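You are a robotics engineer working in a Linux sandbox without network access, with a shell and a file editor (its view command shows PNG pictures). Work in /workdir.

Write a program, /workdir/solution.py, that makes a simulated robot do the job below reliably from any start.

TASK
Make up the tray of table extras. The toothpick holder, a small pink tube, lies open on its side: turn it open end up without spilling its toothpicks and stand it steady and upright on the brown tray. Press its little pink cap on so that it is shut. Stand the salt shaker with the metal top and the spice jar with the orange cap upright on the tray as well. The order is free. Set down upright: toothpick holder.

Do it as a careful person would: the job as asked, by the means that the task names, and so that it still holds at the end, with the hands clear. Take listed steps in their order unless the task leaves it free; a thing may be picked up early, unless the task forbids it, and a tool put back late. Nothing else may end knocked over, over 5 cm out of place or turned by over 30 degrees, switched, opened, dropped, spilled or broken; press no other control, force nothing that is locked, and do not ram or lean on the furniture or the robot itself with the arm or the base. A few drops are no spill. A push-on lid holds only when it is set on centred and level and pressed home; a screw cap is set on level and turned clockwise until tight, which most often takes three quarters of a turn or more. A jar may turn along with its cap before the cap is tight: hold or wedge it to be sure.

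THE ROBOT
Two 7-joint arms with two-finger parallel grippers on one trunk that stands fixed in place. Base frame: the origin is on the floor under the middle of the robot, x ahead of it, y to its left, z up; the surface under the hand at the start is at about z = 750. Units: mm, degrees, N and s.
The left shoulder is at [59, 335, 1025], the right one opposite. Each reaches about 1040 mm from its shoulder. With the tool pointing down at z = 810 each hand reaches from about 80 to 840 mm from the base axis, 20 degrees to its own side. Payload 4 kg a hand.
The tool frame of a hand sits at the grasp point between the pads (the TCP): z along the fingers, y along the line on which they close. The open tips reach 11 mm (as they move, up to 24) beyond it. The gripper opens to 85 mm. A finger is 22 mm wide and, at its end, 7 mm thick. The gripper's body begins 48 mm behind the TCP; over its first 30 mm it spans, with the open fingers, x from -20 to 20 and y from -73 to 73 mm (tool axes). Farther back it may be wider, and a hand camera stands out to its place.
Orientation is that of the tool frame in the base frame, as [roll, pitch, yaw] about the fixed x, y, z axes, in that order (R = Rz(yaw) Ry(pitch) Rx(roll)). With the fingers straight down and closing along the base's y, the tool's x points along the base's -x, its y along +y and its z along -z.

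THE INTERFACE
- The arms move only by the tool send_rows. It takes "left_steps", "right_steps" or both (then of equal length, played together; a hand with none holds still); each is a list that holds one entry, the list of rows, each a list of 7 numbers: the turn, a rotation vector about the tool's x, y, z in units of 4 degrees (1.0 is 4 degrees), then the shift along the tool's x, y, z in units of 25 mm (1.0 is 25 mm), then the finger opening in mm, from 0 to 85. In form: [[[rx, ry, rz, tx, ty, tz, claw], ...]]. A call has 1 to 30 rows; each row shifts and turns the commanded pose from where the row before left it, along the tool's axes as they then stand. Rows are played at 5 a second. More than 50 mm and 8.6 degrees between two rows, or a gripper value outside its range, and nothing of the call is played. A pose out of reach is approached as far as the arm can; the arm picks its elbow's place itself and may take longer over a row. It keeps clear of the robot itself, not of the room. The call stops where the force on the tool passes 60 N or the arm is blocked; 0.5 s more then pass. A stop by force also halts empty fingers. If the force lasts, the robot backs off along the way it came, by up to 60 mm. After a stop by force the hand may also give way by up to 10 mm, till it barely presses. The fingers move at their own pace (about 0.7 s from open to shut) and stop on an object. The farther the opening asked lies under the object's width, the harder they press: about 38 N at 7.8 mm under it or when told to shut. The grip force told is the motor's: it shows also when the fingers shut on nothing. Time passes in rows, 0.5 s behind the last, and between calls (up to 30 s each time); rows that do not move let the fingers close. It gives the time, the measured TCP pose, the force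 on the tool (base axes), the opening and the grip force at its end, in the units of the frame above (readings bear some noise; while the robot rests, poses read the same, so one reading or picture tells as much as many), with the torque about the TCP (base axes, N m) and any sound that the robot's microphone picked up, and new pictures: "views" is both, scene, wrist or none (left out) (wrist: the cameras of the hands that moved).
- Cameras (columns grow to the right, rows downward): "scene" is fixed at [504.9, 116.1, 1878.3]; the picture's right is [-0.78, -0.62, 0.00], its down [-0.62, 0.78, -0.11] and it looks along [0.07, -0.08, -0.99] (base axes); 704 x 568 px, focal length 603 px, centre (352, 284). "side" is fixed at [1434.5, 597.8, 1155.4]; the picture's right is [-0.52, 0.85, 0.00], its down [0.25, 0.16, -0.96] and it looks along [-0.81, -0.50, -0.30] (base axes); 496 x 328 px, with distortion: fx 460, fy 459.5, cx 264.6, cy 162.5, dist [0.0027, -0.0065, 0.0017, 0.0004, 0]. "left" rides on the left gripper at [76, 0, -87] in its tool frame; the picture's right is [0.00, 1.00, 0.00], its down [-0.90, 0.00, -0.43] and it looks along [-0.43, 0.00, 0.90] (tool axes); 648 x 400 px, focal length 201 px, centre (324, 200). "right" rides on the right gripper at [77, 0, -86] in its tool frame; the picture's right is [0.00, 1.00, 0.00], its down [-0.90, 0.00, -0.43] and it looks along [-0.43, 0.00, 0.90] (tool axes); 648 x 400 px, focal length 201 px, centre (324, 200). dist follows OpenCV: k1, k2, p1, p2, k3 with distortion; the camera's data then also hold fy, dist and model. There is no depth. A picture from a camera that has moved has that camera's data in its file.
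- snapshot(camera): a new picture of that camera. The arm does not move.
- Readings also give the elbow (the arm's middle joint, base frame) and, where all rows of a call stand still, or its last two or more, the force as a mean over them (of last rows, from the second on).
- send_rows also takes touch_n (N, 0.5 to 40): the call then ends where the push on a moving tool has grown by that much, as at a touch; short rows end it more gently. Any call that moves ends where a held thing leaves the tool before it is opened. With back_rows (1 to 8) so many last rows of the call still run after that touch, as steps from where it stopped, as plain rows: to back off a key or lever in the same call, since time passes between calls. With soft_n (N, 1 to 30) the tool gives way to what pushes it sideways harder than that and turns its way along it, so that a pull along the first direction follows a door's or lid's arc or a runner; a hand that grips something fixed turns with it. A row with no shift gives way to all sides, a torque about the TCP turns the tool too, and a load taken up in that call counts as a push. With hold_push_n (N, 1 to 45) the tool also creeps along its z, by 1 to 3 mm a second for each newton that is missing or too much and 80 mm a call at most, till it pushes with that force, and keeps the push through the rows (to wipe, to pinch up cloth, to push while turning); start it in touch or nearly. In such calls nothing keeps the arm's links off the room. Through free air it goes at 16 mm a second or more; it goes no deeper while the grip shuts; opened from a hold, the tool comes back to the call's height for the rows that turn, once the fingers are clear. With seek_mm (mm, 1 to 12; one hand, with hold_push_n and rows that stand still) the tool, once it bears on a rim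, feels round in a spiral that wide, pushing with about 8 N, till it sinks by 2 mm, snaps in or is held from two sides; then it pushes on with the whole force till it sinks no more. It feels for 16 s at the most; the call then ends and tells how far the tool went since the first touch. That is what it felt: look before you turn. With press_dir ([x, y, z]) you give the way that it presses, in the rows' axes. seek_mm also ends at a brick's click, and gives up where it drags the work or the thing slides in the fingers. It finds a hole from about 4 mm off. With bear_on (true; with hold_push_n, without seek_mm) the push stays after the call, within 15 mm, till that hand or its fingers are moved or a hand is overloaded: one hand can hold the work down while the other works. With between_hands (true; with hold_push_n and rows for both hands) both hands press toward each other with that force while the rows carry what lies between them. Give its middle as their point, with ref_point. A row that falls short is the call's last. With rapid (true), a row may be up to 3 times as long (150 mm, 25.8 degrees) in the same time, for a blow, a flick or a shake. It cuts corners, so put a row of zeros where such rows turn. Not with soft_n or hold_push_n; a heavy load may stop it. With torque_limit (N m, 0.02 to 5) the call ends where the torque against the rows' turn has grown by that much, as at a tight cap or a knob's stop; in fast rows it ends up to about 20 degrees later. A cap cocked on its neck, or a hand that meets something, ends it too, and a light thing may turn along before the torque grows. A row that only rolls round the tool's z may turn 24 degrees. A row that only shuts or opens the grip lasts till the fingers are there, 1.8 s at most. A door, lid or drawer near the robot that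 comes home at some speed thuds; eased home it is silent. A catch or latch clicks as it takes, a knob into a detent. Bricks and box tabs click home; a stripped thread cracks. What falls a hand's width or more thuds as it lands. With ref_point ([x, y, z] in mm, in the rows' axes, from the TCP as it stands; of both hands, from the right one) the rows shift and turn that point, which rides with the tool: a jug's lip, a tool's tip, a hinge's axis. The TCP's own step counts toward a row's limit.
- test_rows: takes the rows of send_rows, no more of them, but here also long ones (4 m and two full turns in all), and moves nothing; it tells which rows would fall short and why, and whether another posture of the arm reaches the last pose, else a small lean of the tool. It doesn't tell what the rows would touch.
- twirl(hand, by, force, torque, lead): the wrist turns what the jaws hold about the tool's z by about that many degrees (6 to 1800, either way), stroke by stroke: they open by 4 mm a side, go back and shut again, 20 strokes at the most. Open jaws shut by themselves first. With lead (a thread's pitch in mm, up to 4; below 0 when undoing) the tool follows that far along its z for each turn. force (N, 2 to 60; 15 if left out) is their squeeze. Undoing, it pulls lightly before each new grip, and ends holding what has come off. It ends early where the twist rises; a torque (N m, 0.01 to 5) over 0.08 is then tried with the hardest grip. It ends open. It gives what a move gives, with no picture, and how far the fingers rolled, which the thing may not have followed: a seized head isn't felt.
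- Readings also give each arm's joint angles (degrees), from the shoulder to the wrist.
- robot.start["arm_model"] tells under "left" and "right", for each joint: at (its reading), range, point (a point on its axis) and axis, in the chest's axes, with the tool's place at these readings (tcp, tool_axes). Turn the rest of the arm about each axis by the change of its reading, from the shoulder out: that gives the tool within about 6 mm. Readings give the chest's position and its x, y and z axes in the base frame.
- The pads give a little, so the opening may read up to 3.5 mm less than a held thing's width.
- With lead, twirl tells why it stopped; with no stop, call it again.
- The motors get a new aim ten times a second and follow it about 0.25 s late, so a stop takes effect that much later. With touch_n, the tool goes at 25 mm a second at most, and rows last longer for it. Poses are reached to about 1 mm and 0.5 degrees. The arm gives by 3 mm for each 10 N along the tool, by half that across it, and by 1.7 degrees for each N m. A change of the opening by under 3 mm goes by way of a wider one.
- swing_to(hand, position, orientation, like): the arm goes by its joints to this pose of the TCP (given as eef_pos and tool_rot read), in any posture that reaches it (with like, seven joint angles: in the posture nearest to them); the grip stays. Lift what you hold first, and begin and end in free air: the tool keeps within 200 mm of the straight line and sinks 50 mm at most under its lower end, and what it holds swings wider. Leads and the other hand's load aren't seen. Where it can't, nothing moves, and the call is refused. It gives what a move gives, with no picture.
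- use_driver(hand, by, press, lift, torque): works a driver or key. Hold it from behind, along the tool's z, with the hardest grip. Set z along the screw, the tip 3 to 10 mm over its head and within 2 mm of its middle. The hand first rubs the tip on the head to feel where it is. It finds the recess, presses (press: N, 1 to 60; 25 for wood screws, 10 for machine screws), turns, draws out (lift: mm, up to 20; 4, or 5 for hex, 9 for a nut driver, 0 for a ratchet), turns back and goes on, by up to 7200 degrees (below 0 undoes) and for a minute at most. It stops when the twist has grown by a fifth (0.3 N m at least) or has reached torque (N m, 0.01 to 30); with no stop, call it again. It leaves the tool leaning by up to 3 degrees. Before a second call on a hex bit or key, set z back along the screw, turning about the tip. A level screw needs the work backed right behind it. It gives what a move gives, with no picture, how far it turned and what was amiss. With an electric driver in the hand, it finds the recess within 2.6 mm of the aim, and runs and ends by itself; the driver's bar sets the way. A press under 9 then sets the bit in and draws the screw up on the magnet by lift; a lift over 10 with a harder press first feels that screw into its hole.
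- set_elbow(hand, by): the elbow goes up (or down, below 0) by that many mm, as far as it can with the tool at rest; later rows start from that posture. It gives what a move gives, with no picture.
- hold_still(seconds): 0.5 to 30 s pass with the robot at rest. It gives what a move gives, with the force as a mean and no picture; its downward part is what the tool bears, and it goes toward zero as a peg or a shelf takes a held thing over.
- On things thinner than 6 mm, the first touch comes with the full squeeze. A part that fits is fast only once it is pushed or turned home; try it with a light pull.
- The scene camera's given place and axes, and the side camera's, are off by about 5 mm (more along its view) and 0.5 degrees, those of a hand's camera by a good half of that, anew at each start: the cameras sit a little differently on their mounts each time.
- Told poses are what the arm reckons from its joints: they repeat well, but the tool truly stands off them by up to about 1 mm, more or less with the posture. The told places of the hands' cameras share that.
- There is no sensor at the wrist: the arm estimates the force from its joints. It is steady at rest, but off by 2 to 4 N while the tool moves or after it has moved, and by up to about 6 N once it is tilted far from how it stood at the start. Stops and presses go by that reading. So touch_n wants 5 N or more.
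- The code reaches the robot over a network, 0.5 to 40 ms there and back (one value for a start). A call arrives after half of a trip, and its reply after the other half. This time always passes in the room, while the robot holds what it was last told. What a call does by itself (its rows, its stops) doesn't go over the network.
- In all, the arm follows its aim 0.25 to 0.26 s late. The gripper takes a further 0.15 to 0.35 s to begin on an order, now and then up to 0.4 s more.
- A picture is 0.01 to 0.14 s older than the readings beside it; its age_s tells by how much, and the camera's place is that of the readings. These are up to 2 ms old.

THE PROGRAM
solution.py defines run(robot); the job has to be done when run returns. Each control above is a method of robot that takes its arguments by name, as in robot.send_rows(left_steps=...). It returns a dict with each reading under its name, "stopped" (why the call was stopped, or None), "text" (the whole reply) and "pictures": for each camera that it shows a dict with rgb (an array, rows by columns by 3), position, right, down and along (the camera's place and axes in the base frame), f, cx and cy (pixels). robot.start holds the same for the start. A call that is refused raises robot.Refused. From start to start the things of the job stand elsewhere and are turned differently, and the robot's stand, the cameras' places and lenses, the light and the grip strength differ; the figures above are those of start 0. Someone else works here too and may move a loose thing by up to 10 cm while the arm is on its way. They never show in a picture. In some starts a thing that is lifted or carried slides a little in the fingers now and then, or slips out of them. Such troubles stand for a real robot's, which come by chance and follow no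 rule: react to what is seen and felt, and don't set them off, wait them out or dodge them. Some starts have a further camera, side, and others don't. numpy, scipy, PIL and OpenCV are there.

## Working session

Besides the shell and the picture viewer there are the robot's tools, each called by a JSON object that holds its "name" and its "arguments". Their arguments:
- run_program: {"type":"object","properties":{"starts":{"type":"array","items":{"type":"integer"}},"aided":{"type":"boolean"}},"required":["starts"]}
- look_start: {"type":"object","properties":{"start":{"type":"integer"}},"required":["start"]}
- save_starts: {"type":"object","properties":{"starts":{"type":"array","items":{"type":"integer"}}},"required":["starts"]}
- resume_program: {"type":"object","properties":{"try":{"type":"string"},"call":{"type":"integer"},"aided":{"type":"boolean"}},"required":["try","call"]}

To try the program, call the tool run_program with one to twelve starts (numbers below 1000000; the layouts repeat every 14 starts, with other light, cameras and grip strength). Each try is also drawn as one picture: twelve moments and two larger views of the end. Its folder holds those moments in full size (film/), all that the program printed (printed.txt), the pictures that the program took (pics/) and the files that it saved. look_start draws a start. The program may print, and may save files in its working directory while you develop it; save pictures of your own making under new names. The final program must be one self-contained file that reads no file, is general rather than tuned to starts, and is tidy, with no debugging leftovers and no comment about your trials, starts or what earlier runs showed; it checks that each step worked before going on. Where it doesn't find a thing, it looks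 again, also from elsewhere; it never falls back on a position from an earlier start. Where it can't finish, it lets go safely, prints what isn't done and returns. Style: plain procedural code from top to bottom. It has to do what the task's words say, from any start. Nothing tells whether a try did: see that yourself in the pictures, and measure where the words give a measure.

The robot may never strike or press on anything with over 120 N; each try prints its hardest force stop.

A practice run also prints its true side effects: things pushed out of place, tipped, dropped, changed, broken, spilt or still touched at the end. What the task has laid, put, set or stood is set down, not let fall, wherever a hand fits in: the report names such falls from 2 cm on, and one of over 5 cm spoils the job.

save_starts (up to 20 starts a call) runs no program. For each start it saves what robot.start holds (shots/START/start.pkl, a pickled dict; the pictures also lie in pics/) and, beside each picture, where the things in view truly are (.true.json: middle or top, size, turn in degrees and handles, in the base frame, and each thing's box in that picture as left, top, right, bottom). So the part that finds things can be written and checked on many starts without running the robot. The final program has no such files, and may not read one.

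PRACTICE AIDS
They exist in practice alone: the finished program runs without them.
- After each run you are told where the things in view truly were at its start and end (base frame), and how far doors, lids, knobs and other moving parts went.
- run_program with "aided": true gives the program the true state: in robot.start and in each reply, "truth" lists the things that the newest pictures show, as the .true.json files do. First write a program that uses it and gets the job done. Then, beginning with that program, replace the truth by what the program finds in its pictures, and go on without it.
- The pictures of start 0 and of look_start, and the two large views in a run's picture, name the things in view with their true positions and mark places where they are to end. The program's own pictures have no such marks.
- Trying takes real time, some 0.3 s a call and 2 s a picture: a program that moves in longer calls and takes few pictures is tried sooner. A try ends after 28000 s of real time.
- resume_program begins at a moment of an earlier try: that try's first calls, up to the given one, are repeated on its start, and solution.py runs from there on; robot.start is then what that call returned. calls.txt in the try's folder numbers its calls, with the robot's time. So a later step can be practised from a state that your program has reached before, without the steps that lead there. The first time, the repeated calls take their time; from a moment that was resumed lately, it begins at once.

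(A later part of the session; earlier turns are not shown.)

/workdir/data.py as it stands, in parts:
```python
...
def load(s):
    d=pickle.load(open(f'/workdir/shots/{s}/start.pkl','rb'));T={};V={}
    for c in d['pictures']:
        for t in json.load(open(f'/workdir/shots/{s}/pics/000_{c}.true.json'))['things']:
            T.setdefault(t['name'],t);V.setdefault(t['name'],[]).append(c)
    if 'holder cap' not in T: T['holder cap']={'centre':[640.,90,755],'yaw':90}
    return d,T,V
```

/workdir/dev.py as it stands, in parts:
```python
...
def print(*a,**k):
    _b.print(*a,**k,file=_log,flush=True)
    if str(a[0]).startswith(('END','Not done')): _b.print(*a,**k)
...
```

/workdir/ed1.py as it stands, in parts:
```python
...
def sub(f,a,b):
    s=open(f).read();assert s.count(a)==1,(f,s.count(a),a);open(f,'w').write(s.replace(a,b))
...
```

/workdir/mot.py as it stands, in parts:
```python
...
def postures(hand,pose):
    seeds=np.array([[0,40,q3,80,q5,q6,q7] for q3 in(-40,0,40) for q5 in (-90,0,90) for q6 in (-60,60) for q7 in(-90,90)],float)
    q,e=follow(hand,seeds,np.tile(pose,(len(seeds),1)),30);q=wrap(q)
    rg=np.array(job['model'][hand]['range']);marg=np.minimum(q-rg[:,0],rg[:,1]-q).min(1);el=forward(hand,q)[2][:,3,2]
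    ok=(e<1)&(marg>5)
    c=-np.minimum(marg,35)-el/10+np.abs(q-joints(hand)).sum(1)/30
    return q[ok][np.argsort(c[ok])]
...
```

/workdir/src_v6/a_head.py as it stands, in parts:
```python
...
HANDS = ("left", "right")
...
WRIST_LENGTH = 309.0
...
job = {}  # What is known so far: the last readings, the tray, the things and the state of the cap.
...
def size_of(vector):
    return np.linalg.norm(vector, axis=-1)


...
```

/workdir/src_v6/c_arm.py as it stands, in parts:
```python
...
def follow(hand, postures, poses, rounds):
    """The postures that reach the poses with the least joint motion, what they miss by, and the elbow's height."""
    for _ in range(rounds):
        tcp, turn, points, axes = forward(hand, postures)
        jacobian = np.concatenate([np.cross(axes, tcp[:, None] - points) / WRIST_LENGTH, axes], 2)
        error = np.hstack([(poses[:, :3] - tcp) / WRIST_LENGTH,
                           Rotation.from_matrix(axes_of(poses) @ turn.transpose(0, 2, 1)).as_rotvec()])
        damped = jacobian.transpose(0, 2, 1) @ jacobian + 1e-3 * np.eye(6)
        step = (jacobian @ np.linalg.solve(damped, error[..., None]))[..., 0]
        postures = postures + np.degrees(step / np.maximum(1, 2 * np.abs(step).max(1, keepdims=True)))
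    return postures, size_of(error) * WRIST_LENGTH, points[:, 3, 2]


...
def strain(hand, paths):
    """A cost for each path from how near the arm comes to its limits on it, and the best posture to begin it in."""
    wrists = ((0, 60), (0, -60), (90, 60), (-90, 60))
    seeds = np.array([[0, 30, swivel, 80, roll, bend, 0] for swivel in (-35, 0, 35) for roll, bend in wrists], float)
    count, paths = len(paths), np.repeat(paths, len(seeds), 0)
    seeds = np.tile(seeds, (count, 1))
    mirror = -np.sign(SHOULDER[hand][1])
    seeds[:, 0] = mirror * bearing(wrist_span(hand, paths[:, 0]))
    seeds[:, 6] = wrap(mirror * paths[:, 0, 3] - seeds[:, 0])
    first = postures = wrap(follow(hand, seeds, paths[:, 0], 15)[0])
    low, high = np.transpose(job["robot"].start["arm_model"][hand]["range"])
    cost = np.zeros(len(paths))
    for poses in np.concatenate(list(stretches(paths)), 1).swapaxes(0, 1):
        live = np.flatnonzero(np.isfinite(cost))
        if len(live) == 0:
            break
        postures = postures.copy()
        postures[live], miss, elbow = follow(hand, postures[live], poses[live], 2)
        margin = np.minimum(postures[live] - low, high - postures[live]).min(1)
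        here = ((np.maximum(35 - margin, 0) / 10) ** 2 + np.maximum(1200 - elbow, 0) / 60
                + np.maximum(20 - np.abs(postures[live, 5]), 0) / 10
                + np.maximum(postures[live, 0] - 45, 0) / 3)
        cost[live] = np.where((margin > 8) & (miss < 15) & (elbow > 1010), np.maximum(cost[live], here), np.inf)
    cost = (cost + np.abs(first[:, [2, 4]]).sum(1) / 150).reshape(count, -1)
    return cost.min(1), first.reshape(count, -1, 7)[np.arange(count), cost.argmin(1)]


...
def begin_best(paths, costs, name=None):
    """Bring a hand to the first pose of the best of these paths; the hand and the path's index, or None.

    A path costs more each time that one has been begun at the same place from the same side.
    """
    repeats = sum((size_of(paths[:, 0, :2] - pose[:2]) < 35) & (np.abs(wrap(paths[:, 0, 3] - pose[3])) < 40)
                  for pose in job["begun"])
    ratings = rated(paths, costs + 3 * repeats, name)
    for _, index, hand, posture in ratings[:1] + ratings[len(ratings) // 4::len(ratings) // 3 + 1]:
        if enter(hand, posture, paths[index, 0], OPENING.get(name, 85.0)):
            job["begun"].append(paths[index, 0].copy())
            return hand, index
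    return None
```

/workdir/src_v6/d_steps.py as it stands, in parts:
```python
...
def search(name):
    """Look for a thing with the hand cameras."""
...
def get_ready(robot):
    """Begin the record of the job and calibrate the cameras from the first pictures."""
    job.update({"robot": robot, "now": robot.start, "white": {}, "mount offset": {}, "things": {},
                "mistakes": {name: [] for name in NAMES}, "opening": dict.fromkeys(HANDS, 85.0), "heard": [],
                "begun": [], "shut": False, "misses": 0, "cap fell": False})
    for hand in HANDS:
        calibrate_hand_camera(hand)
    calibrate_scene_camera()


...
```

View /workdir/runs/046_start2015/film.png

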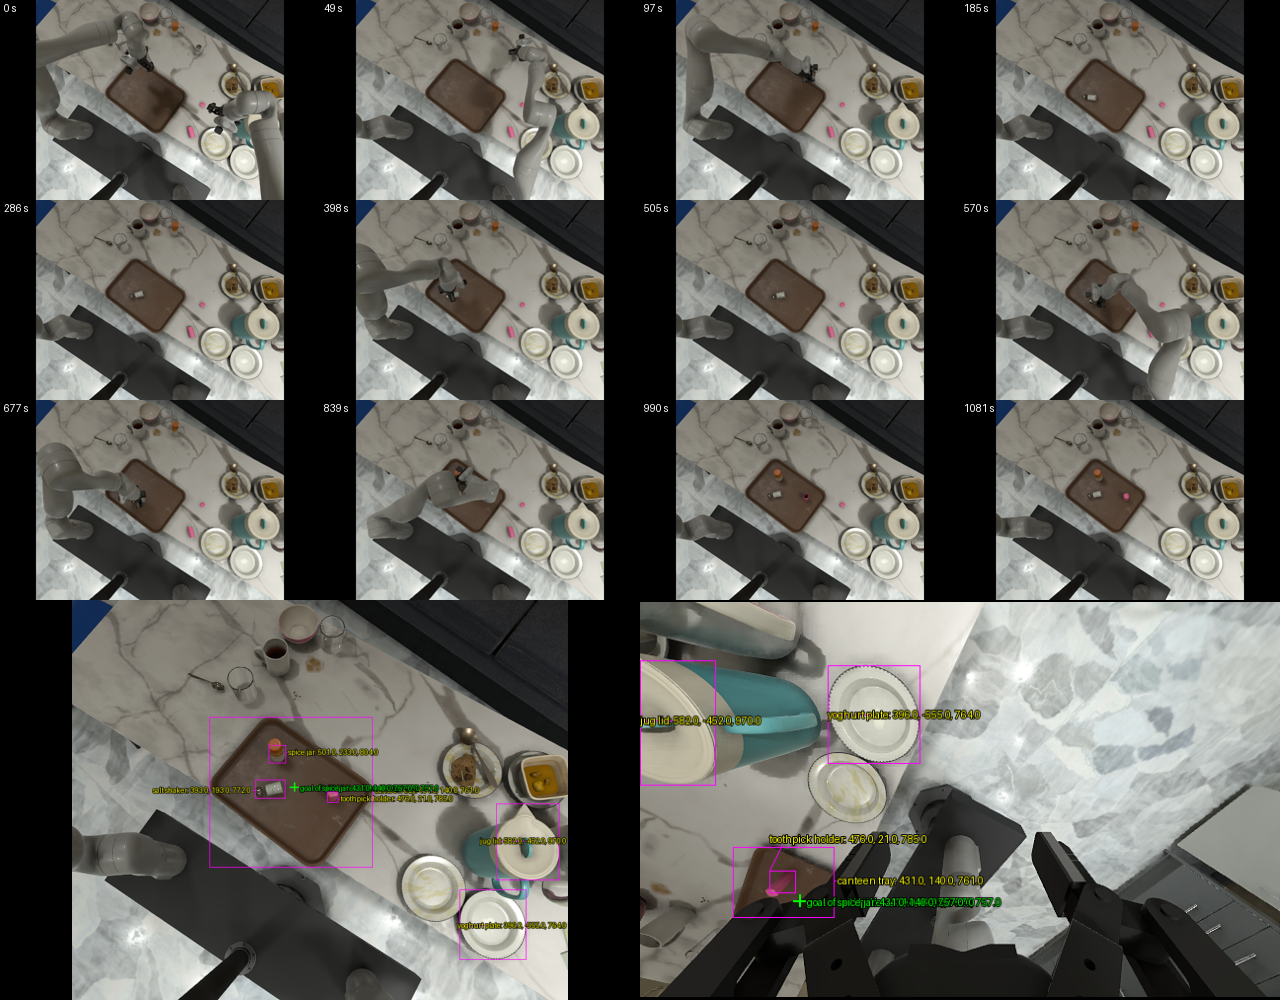

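```bash
cd /workdir; head -20 runs/046_start2015/calls.txt | cut -c1-200; ls runs/046_start2015/pics | grep png | tr '\n' ' '; cat dev.py mk.sh
```

```text
1 5.2 s send_rows
2 6.7 s send_rows
3 9.9 s swing_to
4 13.2 s swing_to
5 16.4 s swing_to
6 19.7 s swing_to
7 22.9 s swing_to
8 26.2 s swing_to
9 26.2 s snapshot
10 37.3 s swing_to
11 40.4 s swing_to
12 43.1 s send_rows
13 43.1 s snapshot
14 45.7 s send_rows
15 45.7 s snapshot
16 49.2 s send_rows
17 50.8 s send_rows
18 51.7 s send_rows
19 53.4 s send_rows
20 54.7 s send_rows
000_left.png 000_right.png 000_scene.png 000_side.png 013_scene.png 019_right.png 021_right.png 034_scene.png 040_left.png 042_left.png 078_scene.png 083_right.png 086_right.png 110_scene.png 115_right.png 117_right.png 130_right.png 134_scene.png 148_right.png 150_right.png 160_right.png 165_scene.png 180_right.png 182_right.png 192_right.png 197_scene.png 213_left.png 215_left.png 220_scene.png 224_left.png 227_left.png 241_scene.png 245_right.png 248_right.png 252_scene.png 267_right.png 269_right.png 278_right.png 283_scene.png 295_right.png 298_right.png 302_scene.png 306_right.png 308_right.png 318_right.png 322_scene.png 337_left.png 339_left.png 349_left.png 353_scene.png 358_left.png 360_left.png 370_left.png 375_scene.png 386_right.png 388_right.png 400_scene.png 415_left.png 417_left.png 427_left.png 431_scene.png 435_left.png 437_left.png 459_left.png 464_scene.png 469_right.png 477_left.png 485_left.png 487_left.png 504_left.png 508_scene.png 512_left.png 514_left.png 529_left.png 533_scene.png 538_right.png 540_right.png 543_right.png 552_right.png 554_right.png 564_scene.png 568_left.png 575_right.png 580_scene.png 

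# ======== dev logging (not part of the final program)
import time as _time
np.set_printoptions(precision=1, suppress=True, linewidth=200)
_SH={SALT:'salt',SPICE:'spice',HOLDER:'holder',CAP:'cap','canteen tray':'tray'}
def _f(t):
    return None if t is None else '%s%s h%.0f m%.2f r%.1f'%(np.round(t['at'],1),' LYING' if t.get('lying') else '',t['heading'],t.get('misfit',t.get('score',0)),t.get('rise',0))
class _Robot:
    def __init__(s,r):
        s.r=r;s.start=r.start;s.Refused=r.Refused;s.n=0;s.T={}
        import pickle,os;s.resumed=None
        if s.start['t']>0.5:
            s.resumed=r.start;key=r.snapshot(camera='scene')['pictures']['scene']['position']
            s.start=pickle.load(open('/workdir/starts/%.0f_%.0f_%.0f.pkl'%tuple(key),'rb'))
        else:
            f='/workdir/starts/%.0f_%.0f_%.0f.pkl'%tuple(r.start['pictures']['scene']['position'])
            try: os.path.exists(f) or pickle.dump(dict(r.start),open(f,'wb'))
            except Exception as e: print('no save',e)
        s.truth(r.start)
    def truth(s,r):
        for t in r.get('truth') or []:
            if t['name'] in _SH and 'centre' in t:
                v=(*t['centre'],t.get('tilt'));o=s.T.get(t['name']);s.T[t['name']]=v
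                hs=[h for h in HANDS if t['name']!='canteen tray' and r.get(h+'_width',0)>5 and r.get(h+'_gripper_force',0)>5 and size_of(np.array(r[h+'_eef_pos'])-v[:3])<(70 if t['name'] in (SALT,SPICE) else 32)]
                if hs:
                    rel=(np.array(v[:3])-r[hs[0]+'_eef_pos'])@Rotation.from_euler('xyz',r[hs[0]+'_tool_rot'],degrees=True).as_matrix()
                    o=s.T.get('rel');
                    if o is None or o[0]!=t['name'] or size_of(o[1]-rel)>2.5: print('      INHAND #%d'%s.n,_SH[t['name']],rel,'tilt',v[3],'w',r[hs[0]+'_width'],'at',np.round(v[:3]));s.T['rel']=(t['name'],rel)
                elif o is None or max(abs(a-b) for a,b in zip(o[:3],v[:3]))>1.5: s.T.pop('rel',0);print('      TRUE #%d t%.0f'%(s.n,r['t']),_SH[t['name']],*['%.0f'%x for x in v if x is not None],'y',t.get('yaw'))
    def __getattr__(s,name):
        def call(**k):
            s.n+=1
            try: r=getattr(s.r,name)(**k)
            except s.Refused as e: print('   #%d %s REFUSED %s'%(s.n,name,str(e)[:200]));raise
            extra=[l[:140] for l in r['text'].split('\n') if not l.startswith(('left_','right_','chest','t:')) and 'joints allow' not in l and l!=r.get('stopped') and l.strip()] if name!='snapshot' else []
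            h=k.get('hand') or ('left' if 'left_steps' in k else 'right')
            if r.get('stopped') or extra: print('   #%d t%.0f %s %s'%(s.n,r['t'],name,h[0]),np.round(r[h+'_eef_pos'],1),'F',r[h+'_contact_force'],'w',r[h+'_width'],str(r.get('stopped')).split(';')[0][:110].replace('the force on the tool changed by as much as was asked','touch'),extra or '')
            s.truth(r);return r
        return call
def _wrap(name,before=None,after=None):
    fn=globals()[name]
    def w(*a,**k):
        t0=_time.process_time()
        if before:print(before(*a,**k))
        r=fn(*a,**k)
        if after:
            m=after(r,_time.process_time()-t0,*a,**k)
            if m:print(m)
        return r
    globals()[name]=w
_n=lambda:'#%d t%.0f'%(job['robot'].n,job['now']['t'])
_wrap('advance',lambda n:'%s ADVANCE %s %s'%(_n(),_SH[n],_f(job['things'].get(n))),lambda r,dt,n:None if r else '  advance FAILED')
_wrap('inspect',lambda:_n()+' INSPECT')
_wrap('search',lambda n:_n()+' SEARCH '+n)
_wrap('note_tray',None,lambda r,dt,p:r and '  tray '+_f(job['tray']))
_wrap('rated',None,lambda r,dt,p,*a:'  rated %d ok %.1fs '%(len(r),dt)+('cost %.1f %s q%s pick %s put %s lift %.0f'%(r[0][0],r[0][2][0],np.round(r[0][3]).astype(int).tolist(),np.round(p[r[0][1],min(1,p.shape[1]-1)]).astype(int).tolist(),np.round(p[r[0][1],min(5,p.shape[1]-1)]).astype(int).tolist(),p[r[0][1],min(2,p.shape[1]-1),2]-p[r[0][1],min(1,p.shape[1]-1),2]) if r else ''))
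_wrap('sight',None,lambda r,dt,n,p:'  %s sight %s %s'%(_n(),_SH[n],_f(r)))
_wrap('mouth_shade',None,lambda r,dt,p,h:'  mouth_shade h%.0f %.2f'%(h['heading'],r))
_wrap('pick_up',None,lambda r,dt,n,h,p:'  %s pick_up %s %s w %.1f'%(_n(),r,pose_of(h),reading(h,'width')))
_wrap('move',None,lambda r,dt,h,*p,**k:None if r or job['now']['stopped'] else '  %s MOVE SHORT %s want %s q %s'%(_n(),pose_of(h),p[-1],reading(h,'joint angles')))
_wrap('swing',None,lambda r,dt,h,g:None if r else '  %s SWING FAILED'%_n())
_wrap('aim_cap',None,lambda r,dt,h,*a:'  %s aim %s holder %s'%(_n(),r,_f(job['things'].get(HOLDER))))
def _resume(r,dt,robot):
    if robot.resumed:
        job['now']=robot.resumed
        import glob,json;from PIL import Image
        try:
            f=[f for f in sorted(glob.glob('/workdir/runs/*/pics/0[01]*_scene.png')) if '000_' not in f and size_of(np.array(json.load(open(f[:-4]+'.json'))['position'])-robot.start['pictures']['scene']['position'])<.3][0]
            job['first scene']=developed('scene',dict(robot.start['pictures']['scene'],rgb=np.array(Image.open(f).convert('RGB'))))
        except Exception as e: print('no first scene',e)
        for h in HANDS: job['opening'][h]=0. if robot.resumed[h+'_gripper_force']>5 else min(85.,robot.resumed[h+'_width'])
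    return '  mount '+str(job['mount offset'])
_wrap('get_ready',None,_resume)
_wrap('cap_in_hand',None,lambda r,dt,*a:'  cap in hand %.1f'%r)
_wrap('press_with_fingertips',lambda h:'  FINGERTIPS from %s'%pose_of(h))
_wrap('bring_nearer',lambda n:'  NEARER')
_run=run
def run(robot):
    try: _run(_Robot(robot))
    except Exception as e:
        import traceback;print(traceback.format_exc());print('END CRASH',repr(e)[:150])
    print('END',_n(),'cpu %.0f'%_time.process_time(),job['shut'],'misses',job['misses'])

import sys as _sys, builtins as _b
_log=open('log.txt','w')
def print(*a,**k):
    _b.print(*a,**k,file=_log,flush=True)
    if str(a[0]).startswith(('END','Not done')): _b.print(*a,**k)
_wrap('roll_clear',lambda n:'  ROLL')
_wrap('seat_loose_cap',lambda:'  SEAT',lambda r,dt:'  seat %s'%r)
#!/bin/bash
# mk.sh [final]
cat src/*.py > solution.py; [ "$1" = final ] || cat dev.py >> solution.py; python -m pyflakes solution.py 2>/dev/null; python -c "import ast;ast.parse(open('solution.py').read())"; wc -l solution.py
```

```bash
cd /workdir; cat mont.py; R=runs/046_start2015/pics; python - <<'E'
from PIL import Image, ImageDraw
import glob,os
fs=sorted(glob.glob('/workdir/runs/046_start2015/pics/*_scene.png'))[1:19]
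W=Image.new('RGB',(6*240,3*240))
for i,f in enumerate(fs):
    im=Image.open(f).convert('RGB').crop((190,150,440,400)).resize((240,240))
    ImageDraw.Draw(im).text((2,2),os.path.basename(f)[:3],fill='yellow')
    W.paste(im,(i%6*240,i//6*240))
W.save('/workdir/v/m.png')
E
sed -n 20,160p runs/046_start2015/calls.txt | awk '{printf "%s:%s:%s ", $1,$2,substr($4,1,4)}'
```

```text
import sys
from PIL import Image, ImageDraw
# mont.py out ncols scale [crop=l,t,r,b] files...
out,n,sc=sys.argv[1],int(sys.argv[2]),float(sys.argv[3]);fs=sys.argv[4:];crop=None
if fs[0].startswith('crop='): crop=eval(fs[0][5:]);fs=fs[1:]
ims=[]
for f in fs:
    i=Image.open(f).convert('RGB')
    if crop:i=i.crop(crop)
    i=i.resize((int(i.width*sc),int(i.height*sc)),Image.BICUBIC);ImageDraw.Draw(i).text((2,2),f[-32:],fill=(255,255,0));ims.append(i)
W=max(i.width for i in ims);H=max(i.height for i in ims)
o=Image.new('RGB',(W*n,H*((len(ims)+n-1)//n)))
for j,i in enumerate(ims): o.paste(i,((j%n)*W,(j//n)*H))
o.save(out)
20:54.7:send 21:56.0:send 22:58.7:send 23:61.1:swin 24:63.4:swin 25:63.4:snap 26:75.4:swin 27:78.0:swin 28:80.6:send 29:80.7:snap 30:83.2:send 31:83.2:snap 32:86.0:send 33:87.8:send 34:88.8:send 35:90.5:send 36:91.4:send 37:92.3:send 38:93.4:send 39:94.3:send 40:95.2:send 41:96.2:send 42:97.2:send 43:98.2:send 44:99.8:send 45:100.9:send 46:101.8:send 47:102.8:send 48:103.7:send 49:104.6:send 50:105.5:send 51:106.5:send 52:107.8:send 53:110.6:send 54:111.8:send 55:113.3:send 56:114.7:send 57:117.3:send 58:120.8:swin 59:124.3:swin 60:124.3:snap 61:137.6:swin 62:140.7:swin 63:143.3:send 64:143.3:snap 65:146.5:send 66:146.5:snap 67:149.8:send 68:151.1:send 69:152.0:send 70:152.9:send 71:153.8:send 72:154.9:send 73:155.8:send 74:157.0:send 75:157.9:send 76:158.9:send 77:160.0:send 78:166.5:send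 79:172.6:send 80:174.1:send 81:175.4:send 82:176.9:send 83:179.4:send 84:182.5:swin 85:184.9:swin 86:184.9:snap 87:197.5:swin 88:200.2:swin 89:203.4:send 90:203.4:snap 91:206.5:send 92:206.5:snap 93:209.8:send 94:211.6:send 95:212.5:send 96:213.4:send 97:214.3:send 98:215.2:send 99:216.3:send 100:221.4:send 101:222.5:send 102:224.0:send 103:224.0:snap 104:226.9:send 105:229.8:swin 106:232.5:swin 107:232.5:snap 108:239.0:swin 109:241.6:swin 110:249.3:swin 111:252.4:swin 112:255.5:swin 113:258.0:send 114:258.0:snap 115:261.3:send 116:261.3:snap 117:264.6:send 118:266.5:send 119:267.4:send 120:268.3:send 121:269.2:send 122:274.4:send 123:275.5:send 124:277.2:send 125:277.2:snap 126:280.1:send 127:282.9:swin 128:285.8:swin 129:285.8:snap 130:292.8:swin 131:295.1:swin 132:302.9:swin 133:305.8:swin 134:308.7:swin 135:311.2:send 136:311.2:snap 137:314.4:send 138:314.4:snap 139:317.7:send 140:319.5:send 141:320.4:send 142:321.1:send 143:321.9:send 144:327.4:send 145:328.7:send 146:330.2:send 147:330.2:snap 148:333.1:send 149:335.8:swin 150:338.5:swin 151:338.5:snap 152:345.6:swin 153:347.9:swin 154:355.1:swin 155:357.5:swin 156:360.4:swin 157:363.3:swin 158:365.8:send 159:365.8:snap 160:368.9:send 
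```

View /workdir/v/m.png

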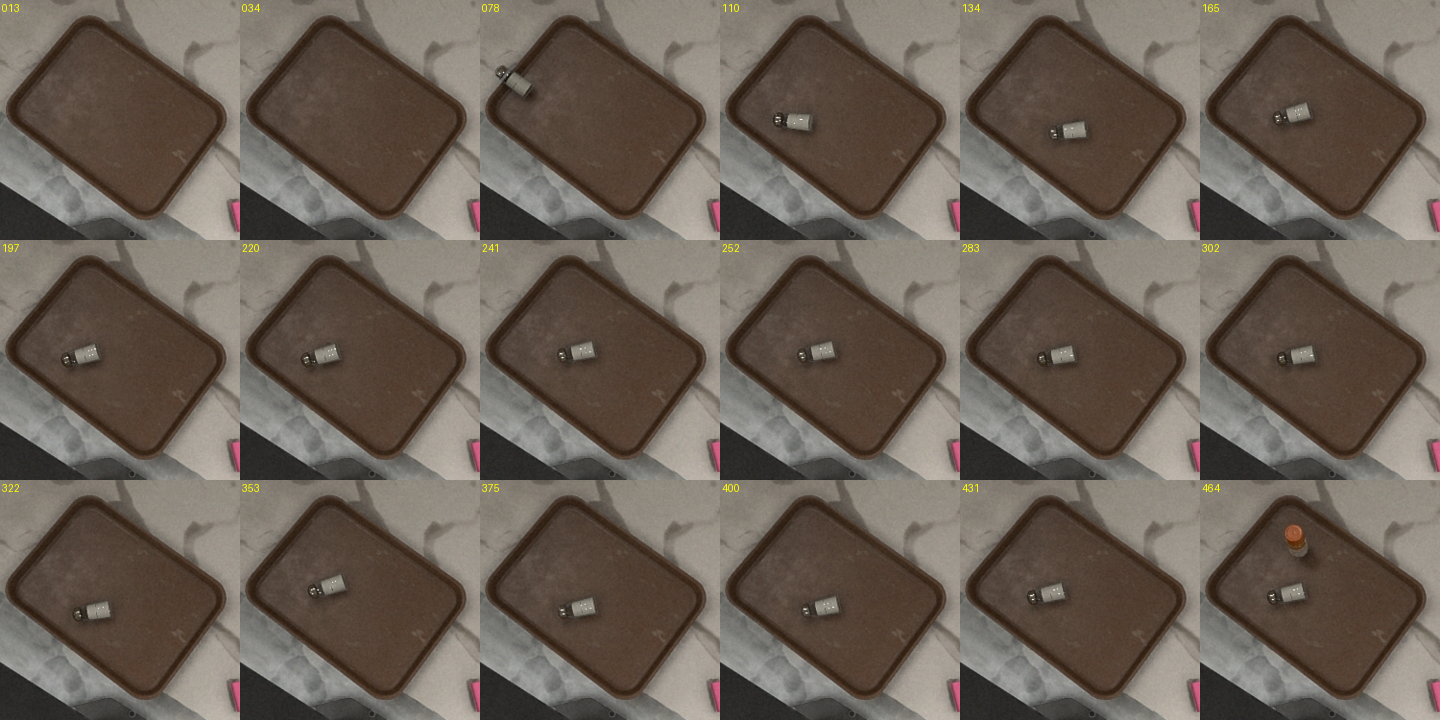

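{"name": "save_starts", "arguments": {"starts": [2015]}}

```text
shots/2015: start.pkl, pics/000_scene.true.json, pics/000_right.true.json, pics/000_left.true.json, pics/000_side.true.json
```

```bash
cd /workdir; python - <<'E'
import pickle,shutil
s=pickle.load(open('shots/2015/start.pkl','rb'))
f='starts/%.0f_%.0f_%.0f.pkl'%tuple(s['pictures']['scene']['position']);print(f)
shutil.copy('shots/2015/start.pkl',f)
E
cp solution.py sol_final2.py; ./mk.sh; cat lg.sh; R=runs/046_start2015/pics; rm -f v/m.png; python mont.py v/m.png 3 0.75 $R/019_right.png $R/021_right.png $R/040_left.png $R/042_left.png $R/083_right.png $R/086_right.png $R/115_right.png $R/117_right.png $R/130_right.png
```

```text
starts/236_-71_1808.pkl
1384 solution.py
#!/bin/bash
# short log of a run folder
grep -v "rated [1-9]\|sight .*m0\.\|pick_up True\|^  mount\|TRUE #0\|: touch $" $1/log.txt | sed 's/^ *//; s/  */ /g; s/ r-*0.0//' | cut -c1-${2:-130}
```

View /workdir/v/m.png

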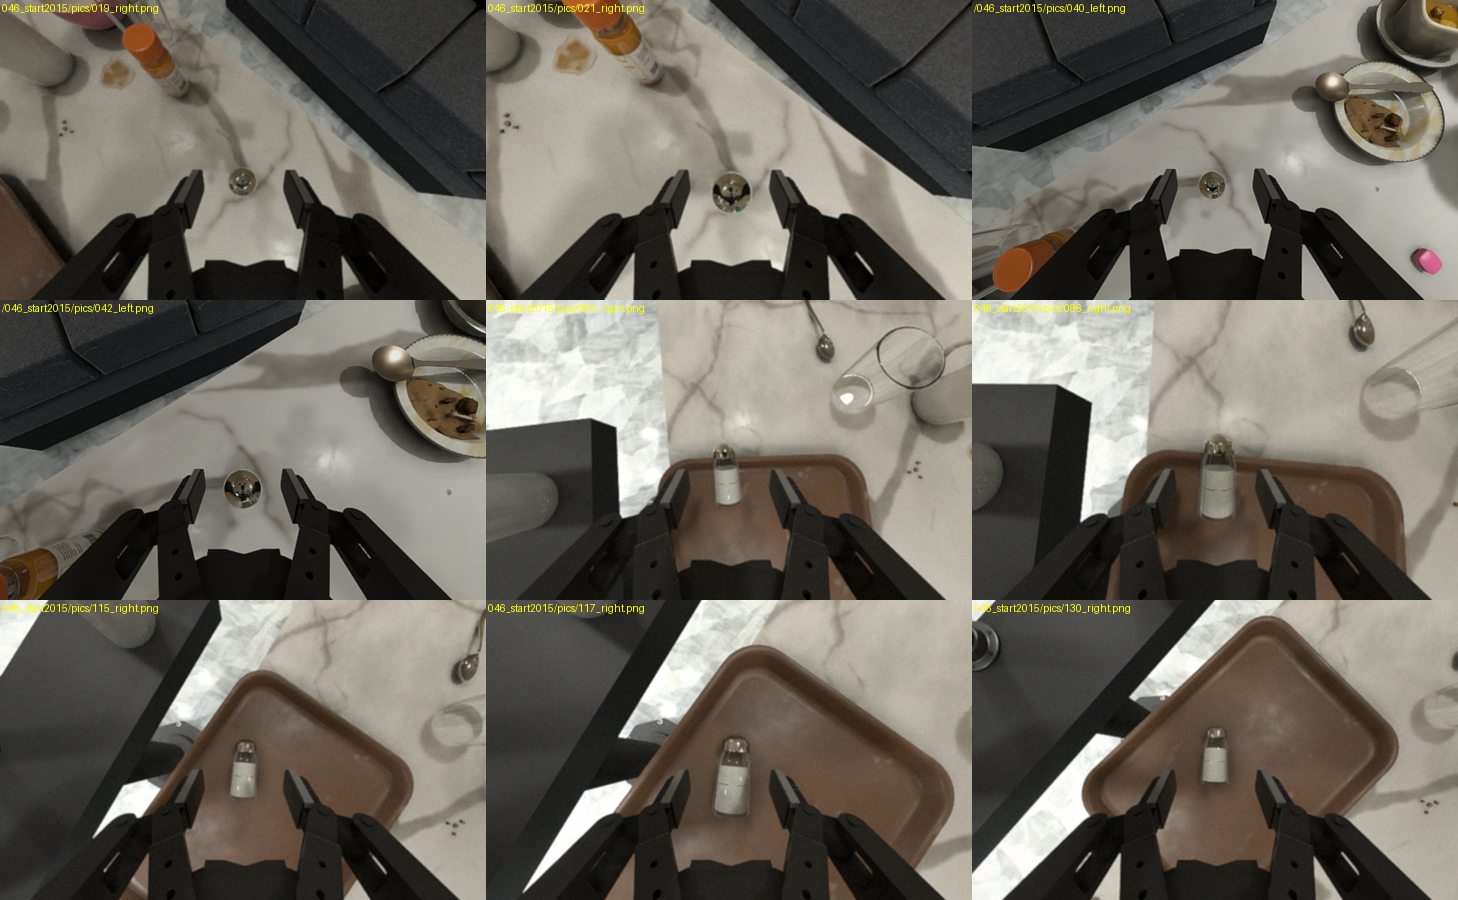

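{"name": "resume_program", "arguments": {"try": "046_start2015", "call": 85, "aided": true}}

```text
start 2015: the program ran to its end; ended at 1346 s after 545 calls; force stops 0; side effects: salt tipped; picture: runs/048_start2015/film.png
truly, at the start (base frame, mm): toothpick holder middle [379.0, -211.0, 764.0], turned -45.0 degrees; canteen tray middle [431.0, 139.0, 761.0], turned -95.0 degrees; salt shaker middle [845.0, 10.0, 794.0], turned 156.0 degrees; spice jar middle [892.0, 207.0, 800.0], turned -77.0 degrees; jug lid middle [582.0, -452.0, 970.0], turned 28.0 degrees; holder cap middle [560.0, -190.0, 755.0], turned -90.0 degrees; water jug middle [560.0, -464.0, 859.0], turned 28.0 degrees; curry plate middle [396.0, -367.0, 764.0], turned -50.0 degrees; tumbler middle [630.0, 445.0, 796.0], turned -90.0 degrees; chicken scrap middle [730.0, -282.0, 765.0], turned -117.0 degrees; chicken bone middle [745.0, -289.0, 766.0], turned -142.0 degrees; chicken scrap middle [751.0, -309.0, 767.0], turned -70.0 degrees; flatbread piece middle [765.0, -292.0, 758.0]; chicken scrap middle [772.0, -295.0, 765.0], turned -105.0 degrees; bread plate middle [775.0, -305.0, 764.0], turned -80.0 degrees; mug middle [765.0, 425.0, 797.0], turned 110.0 degrees
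truly, at the end (base frame, mm): toothpick holder middle [462.0, -9.0, 785.0], turned -143.0 degrees; canteen tray middle [431.0, 140.0, 761.0], turned -95.0 degrees; salt shaker middle [408.0, 203.0, 772.0], turned 32.0 degrees; spice jar middle [511.0, 259.0, 804.0], turned -60.0 degrees; jug lid middle [582.0, -452.0, 970.0], turned 28.0 degrees; yoghurt plate middle [396.0, -555.0, 764.0], turned -15.0 degrees
Not done: the salt shaker is not upright on the tray.
END #544 t1346 cpu 296 True misses 0
```

```bash
cd /workdir; head -70 runs/048_start2015/log.txt | sed 's/^ *//; s/  */ /g; s/ r-*0.0//' | cut -c1-190
```

```text
TRUE #0 t185 holder 379 -211 764 90 y -45.0
TRUE #0 t185 tray 431 140 761 0 y -95.0
TRUE #0 t185 salt 364 211 773 93 y 24.0
TRUE #0 t185 spice 892 207 800 0 y -77.0
mount {'left': array([ 1.1, 1. , -2.6]), 'right': array([-0.9, 0.9, 4.4]), 'scene': array([13.5, -5.7, 1.3])}
tray [435. 135.] h84 m0.89
#1 t185 ADVANCE salt [365. 207.5] LYING h300 m0.24
rated 0 ok 0.0s 
rated 123 ok 2.8s cost 11.5 r q[-86, -55, -116, 46, 3, 97, -85] pick [405, 217, 781, -38, 50] put [418, 207, 809, -38, -40] lift 16
rated 319 ok 5.1s cost 16.0 r q[35, 38, -29, 52, -7, 81, 64] pick [367, 204, 784, 480, 27] put [402, 178, 784, 497, 27] lift 30
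TRUE #2 t210 cap 560 -190 755 0 y -90.0
#5 t216 sight salt [360. 210.] LYING h300 m0.23
#7 t219 sight salt [360. 207.5] LYING h300 m0.24
INHAND #9 salt [-1.9 0.7 12.8] tilt 93 w 38.0 at [360. 208. 772.]
#9 t225 pick_up True [361.5 204.1 784.3 120.2 26.8] w 38.0
#13 t234 send_rows r [403.1 178.1 784.4] F [1.2, 1.4, 0.0] w 38.0 stopped in row 24 (right hand): touch 
#16 t238 sight salt [401.4 178.2] LYING h315 m0.19
#20 t246 ADVANCE salt [401.4 178.2] LYING h315 m0.19
rated 1 ok 0.0s cost 6.6 r q[-86, -55, -115, 46, 2, 102, -89] pick [394, 186, 781, 315, 50] put [406, 174, 809, 315, -40] lift 16
#22 swing_to REFUSED it found no way there; nothing moved
#24 swing_to REFUSED it found no way there; nothing moved
#25 swing_to REFUSED it found no way there; nothing moved
#26 swing_to REFUSED it found no way there; nothing moved
#26 t258 SWING FAILED
#27 swing_to REFUSED it found no way there; nothing moved
#28 swing_to REFUSED it found no way there; nothing moved
#29 swing_to REFUSED it found no way there; nothing moved
#29 t258 SWING FAILED
rated 118 ok 2.7s cost 11.5 r q[-85, -55, -117, 46, 3, 96, -85] pick [398, 229, 781, -36, 50] put [412, 219, 809, -36, -40] lift 16
rated 337 ok 4.8s cost 15.3 r q[36, 40, -26, 46, -3, 94, 79] pick [404, 176, 783, 495, 20] put [374, 161, 783, 490, 20] lift 30
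#34 t277 sight salt [401.4 180.7] LYING h315 m0.17
#36 t280 sight salt [401.4 178.2] LYING h308 m0.18
INHAND #38 salt [ 2.6 -0.4 12.6] tilt 93 w 38.3 at [400. 181. 773.]
#38 t286 pick_up True [404.4 175.9 784. 127.5 19.8] w 38.3
TRUE #40 t287 salt 388 171 773 93 y 43.0
#41 t288 send_rows r [388.1 169.3 817.7] F [1.4, -0.2, 5.5] w 0.0 stopped in row 1 (right hand): touch 
TRUE #42 t290 salt 391 175 773 93 y 42.0
#48 t301 ADVANCE salt [392.5 172.5] LYING h315 m0.27
rated 1 ok 0.0s cost 6.6 r q[-86, -55, -115, 46, 2, 102, -89] pick [385, 180, 781, 315, 50] put [397, 168, 809, 315, -40] lift 16
#51 swing_to REFUSED it found no way there; nothing moved
#52 swing_to REFUSED it found no way there; nothing moved
#53 swing_to REFUSED it found no way there; nothing moved
#53 t314 SWING FAILED
#54 swing_to REFUSED it found no way there; nothing moved
#55 swing_to REFUSED it found no way there; nothing moved
#56 swing_to REFUSED it found no way there; nothing moved
#56 t314 SWING FAILED
rated 121 ok 2.8s cost 11.6 r q[-85, -56, -114, 46, 1, 103, -90] pick [381, 178, 781, -47, 50] put [393, 166, 809, -47, -40] lift 16
rated 353 ok 5.2s cost 16.9 r q[40, 38, -22, 46, -1, 95, -103] pick [394, 171, 783, 315, -15] put [390, 169, 783, 313, -15] lift 30
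#60 t331 sight salt [385. 180.] LYING h322 m0.34
#62 t334 sight salt None
#62 t334 pick_up False [386.6 178.8 838.4 -37.6 -14.5] w 65.2
#66 t344 ADVANCE salt [392.5 172.5] LYING h315 m0.26
rated 1 ok 0.0s cost 9.6 r q[-86, -55, -115, 46, 2, 102, -89] pick [385, 180, 781, 315, 50] put [397, 168, 809, 315, -40] lift 16
#68 swing_to REFUSED it found no way there; nothing moved
#70 swing_to REFUSED it found no way there; nothing moved
#71 swing_to REFUSED it found no way there; nothing moved
#72 swing_to REFUSED it found no way there; nothing moved
#72 t356 SWING FAILED
#73 swing_to REFUSED it found no way there; nothing moved
#74 swing_to REFUSED it found no way there; nothing moved
#75 swing_to REFUSED it found no way there; nothing moved
#75 t356 SWING FAILED
rated 120 ok 2.8s cost 11.6 r q[-85, -55, -115, 46, 2, 102, -89] pick [379, 203, 781, -44, 50] put [392, 191, 809, -44, -40] lift 16
rated 342 ok 5.2s cost 18.2 r q[28, 44, -40, 45, -2, 91, 78] pick [396, 169, 783, 495, 29] put [391, 192, 783, 496, 29] lift 30
#80 t375 sight salt [392.5 172.5] LYING h315 m0.17
#82 t379 sight salt [390. 170.] LYING h315 m0.23
INHAND #84 salt [ 3.4 0.5 14.3] tilt 93 w 38.9 at [387. 173. 773.]
#84 t384 pick_up True [393.7 165.7 783.9 135. 28.8] w 38.9
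#88 t392 send_rows r [389.6 192.3 783.6] F [2.6, 0.4, 0.7] w 38.9 stopped in row 25 (right hand): touch 
```

```bash
cd /workdir; python - <<'E'
import glob,re,numpy as np
ok=[];bad=[]
for f in sorted(glob.glob('runs/0[2-4]*/log.txt')):
    if '048_' in f: continue
    L=open(f).read().split('\n');last=None
    for i,l in enumerate(L):
        m=re.search(r'rated \d+ ok .* cost (\S+) (\w) q(\[.*?\])',l)
        if m: last=[f,m[2],eval(m[3]),float(m[1]),False];ok.append(last)
        if 'SWING FAILED' in l and last and not last[4]: last[4]=True
Q=np.array([o[2] for o in ok]);B=np.array([o[4] for o in ok])
print(len(Q),B.sum())
for o in ok:
    if o[4]: print('FAILED',o[0][5:-8],o[1:4])
print('q1<-10:')
for o in ok:
    if o[2][1]<-10: print(o[0][5:-8],o[1:])
print(np.percentile(Q,[0,1,5,50,95,99,100],axis=0).round())
E
python - <<'E'
import pickle,numpy as np
s=pickle.load(open('/workdir/shots/2015/start.pkl','rb'));m=s['arm_model']['right'];print(np.round(m['range']));print(np.round(m['point']))
E
```

```text
979 7
FAILED 020_start10 ['l', [45, 32, -22, 75, 55, 101, -122], 4.0]
FAILED 020_start12 ['l', [49, 51, -54, 45, 2, 114, 109], 52.3]
FAILED 020_start12 ['l', [49, 22, -47, 82, 26, 63, -28], 47.2]
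FAILED 022_start6 ['l', [-85, -56, -86, 80, -8, 88, -76], 7.2]
FAILED 023_start12 ['l', [49, 51, -55, 45, 2, 112, 107], 52.1]
FAILED 023_start12 ['l', [39, 10, -34, 104, -32, 33, 55], 40.0]
FAILED 023_start16 ['l', [46, 33, -22, 74, 55, 102, -121], 4.2]
q1<-10:
020_start7 ['r', [143, -52, 123, 46, -1, 100, 91], 32.5, False]
022_start6 ['l', [-85, -56, -86, 80, -8, 88, -76], 7.2, True]
023_start20 ['l', [-103, -62, -87, 61, -14, 102, -79], 8.8, False]
028_start36 ['r', [-91, -55, -116, 46, 2, 98, -86], 7.1, False]
028_start36 ['l', [-101, -56, -114, 46, 1, 103, -90], 8.0, False]
029_start100 ['r', [-97, -56, -114, 45, 1, 103, -89], 7.1, False]
029_start100 ['l', [-90, -56, -92, 69, -7, 95, -82], 7.1, False]
029_start100 ['l', [-90, -56, -93, 69, -6, 96, -83], 6.7, False]
029_start101 ['l', [-111, -56, -113, 45, 0, 104, -90], 8.8, False]
029_start103 ['l', [-107, -56, -113, 45, 0, 107, -92], 8.0, False]
029_start104 ['r', [-94, -56, -115, 46, 1, 103, -89], 7.3, False]
029_start104 ['r', [-94, -56, -115, 46, 1, 103, -89], 6.6, False]
029_start109 ['l', [-110, -56, -115, 45, 2, 106, -93], 7.4, False]
029_start111 ['l', [-94, -52, -113, 57, 3, 96, -89], 9.1, False]
030_start113 ['r', [-108, -55, -116, 45, 2, 97, -86], 11.1, False]
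030_start116 ['l', [-115, -63, -88, 54, -16, 107, -81], 15.3, False]
030_start116 ['l', [-115, -63, -88, 54, -16, 107, -81], 11.5, False]
030_start118 ['r', [-94, -56, -115, 46, 1, 103, -89], 6.7, False]
030_start118 ['r', [-94, -56, -114, 46, 1, 103, -89], 6.5, False]
030_start120 ['l', [-107, -56, -114, 45, 1, 103, -89], 8.9, False]
037_start126 ['r', [-3, -13, 0, 107, -1, 84, 29], 0.2, False]
037_start126 ['r', [22, -12, 1, 107, 4, 82, -60], 0.2, False]
037_start126 ['l', [-5, -12, -1, 107, -1, 84, 40], 0.2, False]
040_start31 ['r', [-91, -55, -115, 46, 2, 102, -89], 16.1, False]
040_start31 ['r', [-91, -55, -115, 46, 2, 100, -87], 17.0, False]
040_start31 ['r', [-90, -55, -116, 46, 2, 101, -88], 16.0, False]
040_start31 ['r', [-89, -55, -116, 46, 2, 99, -87], 7.0, False]
041_start143 ['l', [-105, -56, -113, 45, 0, 104, -90], 7.5, False]
045_start1011 ['r', [-92, -56, -113, 46, 0, 104, -90], 14.2, False]
045_start1011 ['r', [-93, -56, -114, 46, 1, 106, -92], 13.9, False]
045_start1011 ['r', [-92, -56, -113, 46, 0, 104, -90], 13.9, False]
[[-115.  -63. -116.   44.  -77.   16. -159.]
 [ -98.  -56. -114.   44.  -53.   28. -146.]
 [ -26.   -1.  -55.   45.  -39.   50. -128.]
 [  20.   36.   -3.   53.   -1.   83.   11.]
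 [  48.   51.   12.   93.   49.  104.  110.]
 [  55.   55.   55.  101.   61.  109.  153.]
 [ 143.   58.  123.  107.   82.  114.  157.]]
[[-175.  175.]
 [-126.  126.]
 [-175.  175.]
 [   2.  145.]
 [-175.  175.]
 [-117.  117.]
 [-175.  175.]]
[[  60. -330. -128.]
 [  58. -335.    0.]
 [ 142. -382.  187.]
 [ 226. -419.  376.]
 [ 393. -309.  318.]
 [ 480. -256.  287.]
 [ 480. -256.  120.]]
```

```bash
cd /workdir; cat ed1.py; cat > ed12.py <<'E'
from ed1 import *
sub(C,'''what they miss by, and the elbow's height."""''','''what they miss by, and the elbow's place."""''')
sub(C,'size_of(error) * WRIST_LENGTH, points[:, 3, 2]','size_of(error) * WRIST_LENGTH, points[:, 3]')
sub(C,'''        here = ((np.maximum(35 - margin, 0) / 10) ** 2 + np.maximum(1200 - elbow, 0) / 60
                + np.maximum(20 - np.abs(postures[live, 5]), 0) / 10
                + np.maximum(postures[live, 0] - 45, 0) / 3)
        cost[live] = np.where((margin > 8) & (miss < 15) & (elbow > 1010), np.maximum(cost[live], here), np.inf)
''','''        here = ((np.maximum(35 - margin, 0) / 10) ** 2 + np.maximum(1200 - elbow[:, 2], 0) / 60
                + np.maximum(20 - np.abs(postures[live, 5]), 0) / 10 + np.maximum(postures[live, 0] - 45, 0) / 3
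                + np.maximum(110 - size_of(elbow[:, :2]), 0) / 5)
        cost[live] = np.where((margin > 8) & (miss < 15) & (elbow[:, 2] > 1010), np.maximum(cost[live], here), np.inf)
    cost += 15 * sum(np.abs(first - posture)[:, :4].max(1) < 15 for posture in job["refused"][hand])
''')
sub(C,'''    A path costs more each time that one has been begun at the same place from the same side.
''','''    A path costs more each time that one has been begun at the same place from the same side, and each time that
    the arm has failed to get into a posture like its first.
''')
sub(C,'ratings[len(ratings) // 4::len(ratings) // 3 + 1]','ratings[len(ratings) // 4 + 1::len(ratings) // 3 + 1]')
sub(C,'''            return hand, index
    return None
''','''            return hand, index
        job["refused"][hand].append(posture)
    return None
''')
sub(D,'''"begun": [], "shut": False''','''"begun": [], "refused": {hand: [] for hand in HANDS}, "shut": False''')
E
python ed12.py; ./mk.sh; python chk.py
```

```text
import re
def sub(f,a,b):
    s=open(f).read();assert s.count(a)==1,(f,s.count(a),a);open(f,'w').write(s.replace(a,b))
def fn(f,name,new):
    s=open(f).read();m=re.search(r'^def %s\(.*?(?=^def |^# ------|\Z)'%name,s,re.S|re.M);assert m,name
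    open(f,'w').write(s[:m.start()]+(new.strip('\n')+'\n\n\n' if new else '')+s[m.end():])
A,B,C,D=['src/%s.py'%n for n in('a_head','b_see','c_arm','d_steps')]
1387 solution.py
unused top ['_sys']
move unused set() undefined {'step'} shadows set()
_resume unused {'dt', 'r'} undefined {'glob', 'json', 'Image', 'e'} shadows set()
run unused set() undefined {'e', '_Robot', 'traceback'} shadows set()
long [1304, 1321, 1323, 1325, 1326, 1332, 1334, 1349, 1353, 1357, 1365, 1366, 1368] blank3 0
```

{"name": "resume_program", "arguments": {"try": "046_start2015", "call": 85, "aided": true}}

```text
start 2015: the program ran to its end; ended at 996 s after 345 calls; force stops 24, the hardest at 90 N; side effects: teal jug was pushed out of place; picture: runs/049_start2015/film.png
truly, at the start (base frame, mm): toothpick holder middle [379.0, -211.0, 764.0], turned -45.0 degrees; canteen tray middle [431.0, 139.0, 761.0], turned -95.0 degrees; salt shaker middle [845.0, 10.0, 794.0], turned 156.0 degrees; spice jar middle [892.0, 207.0, 800.0], turned -77.0 degrees; jug lid middle [582.0, -452.0, 970.0], turned 28.0 degrees; holder cap middle [560.0, -190.0, 755.0], turned -90.0 degrees; water jug middle [560.0, -464.0, 859.0], turned 28.0 degrees; curry plate middle [396.0, -367.0, 764.0], turned -50.0 degrees; tumbler middle [630.0, 445.0, 796.0], turned -90.0 degrees; chicken scrap middle [730.0, -282.0, 765.0], turned -117.0 degrees; chicken bone middle [745.0, -289.0, 766.0], turned -142.0 degrees; chicken scrap middle [751.0, -309.0, 767.0], turned -70.0 degrees; flatbread piece middle [765.0, -292.0, 758.0]; chicken scrap middle [772.0, -295.0, 765.0], turned -105.0 degrees; bread plate middle [775.0, -305.0, 764.0], turned -80.0 degrees; mug middle [765.0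, 425.0, 797.0], turned 110.0 degrees
truly, at the end (base frame, mm): toothpick holder middle [487.0, 9.0, 785.0], turned -134.0 degrees; canteen tray middle [431.0, 140.0, 761.0], turned -95.0 degrees; salt shaker middle [374.0, 138.0, 798.0], turned -70.0 degrees; spice jar middle [480.0, 266.0, 804.0], turned -31.0 degrees; jug lid middle [549.0, -525.0, 971.0], turned -10.0 degrees; yoghurt plate middle [375.0, -560.0, 764.0], turned -16.0 degrees; water jug middle [524.0, -521.0, 859.0], turned -9.0 degrees
END #344 t996 cpu 125 True misses 0
```

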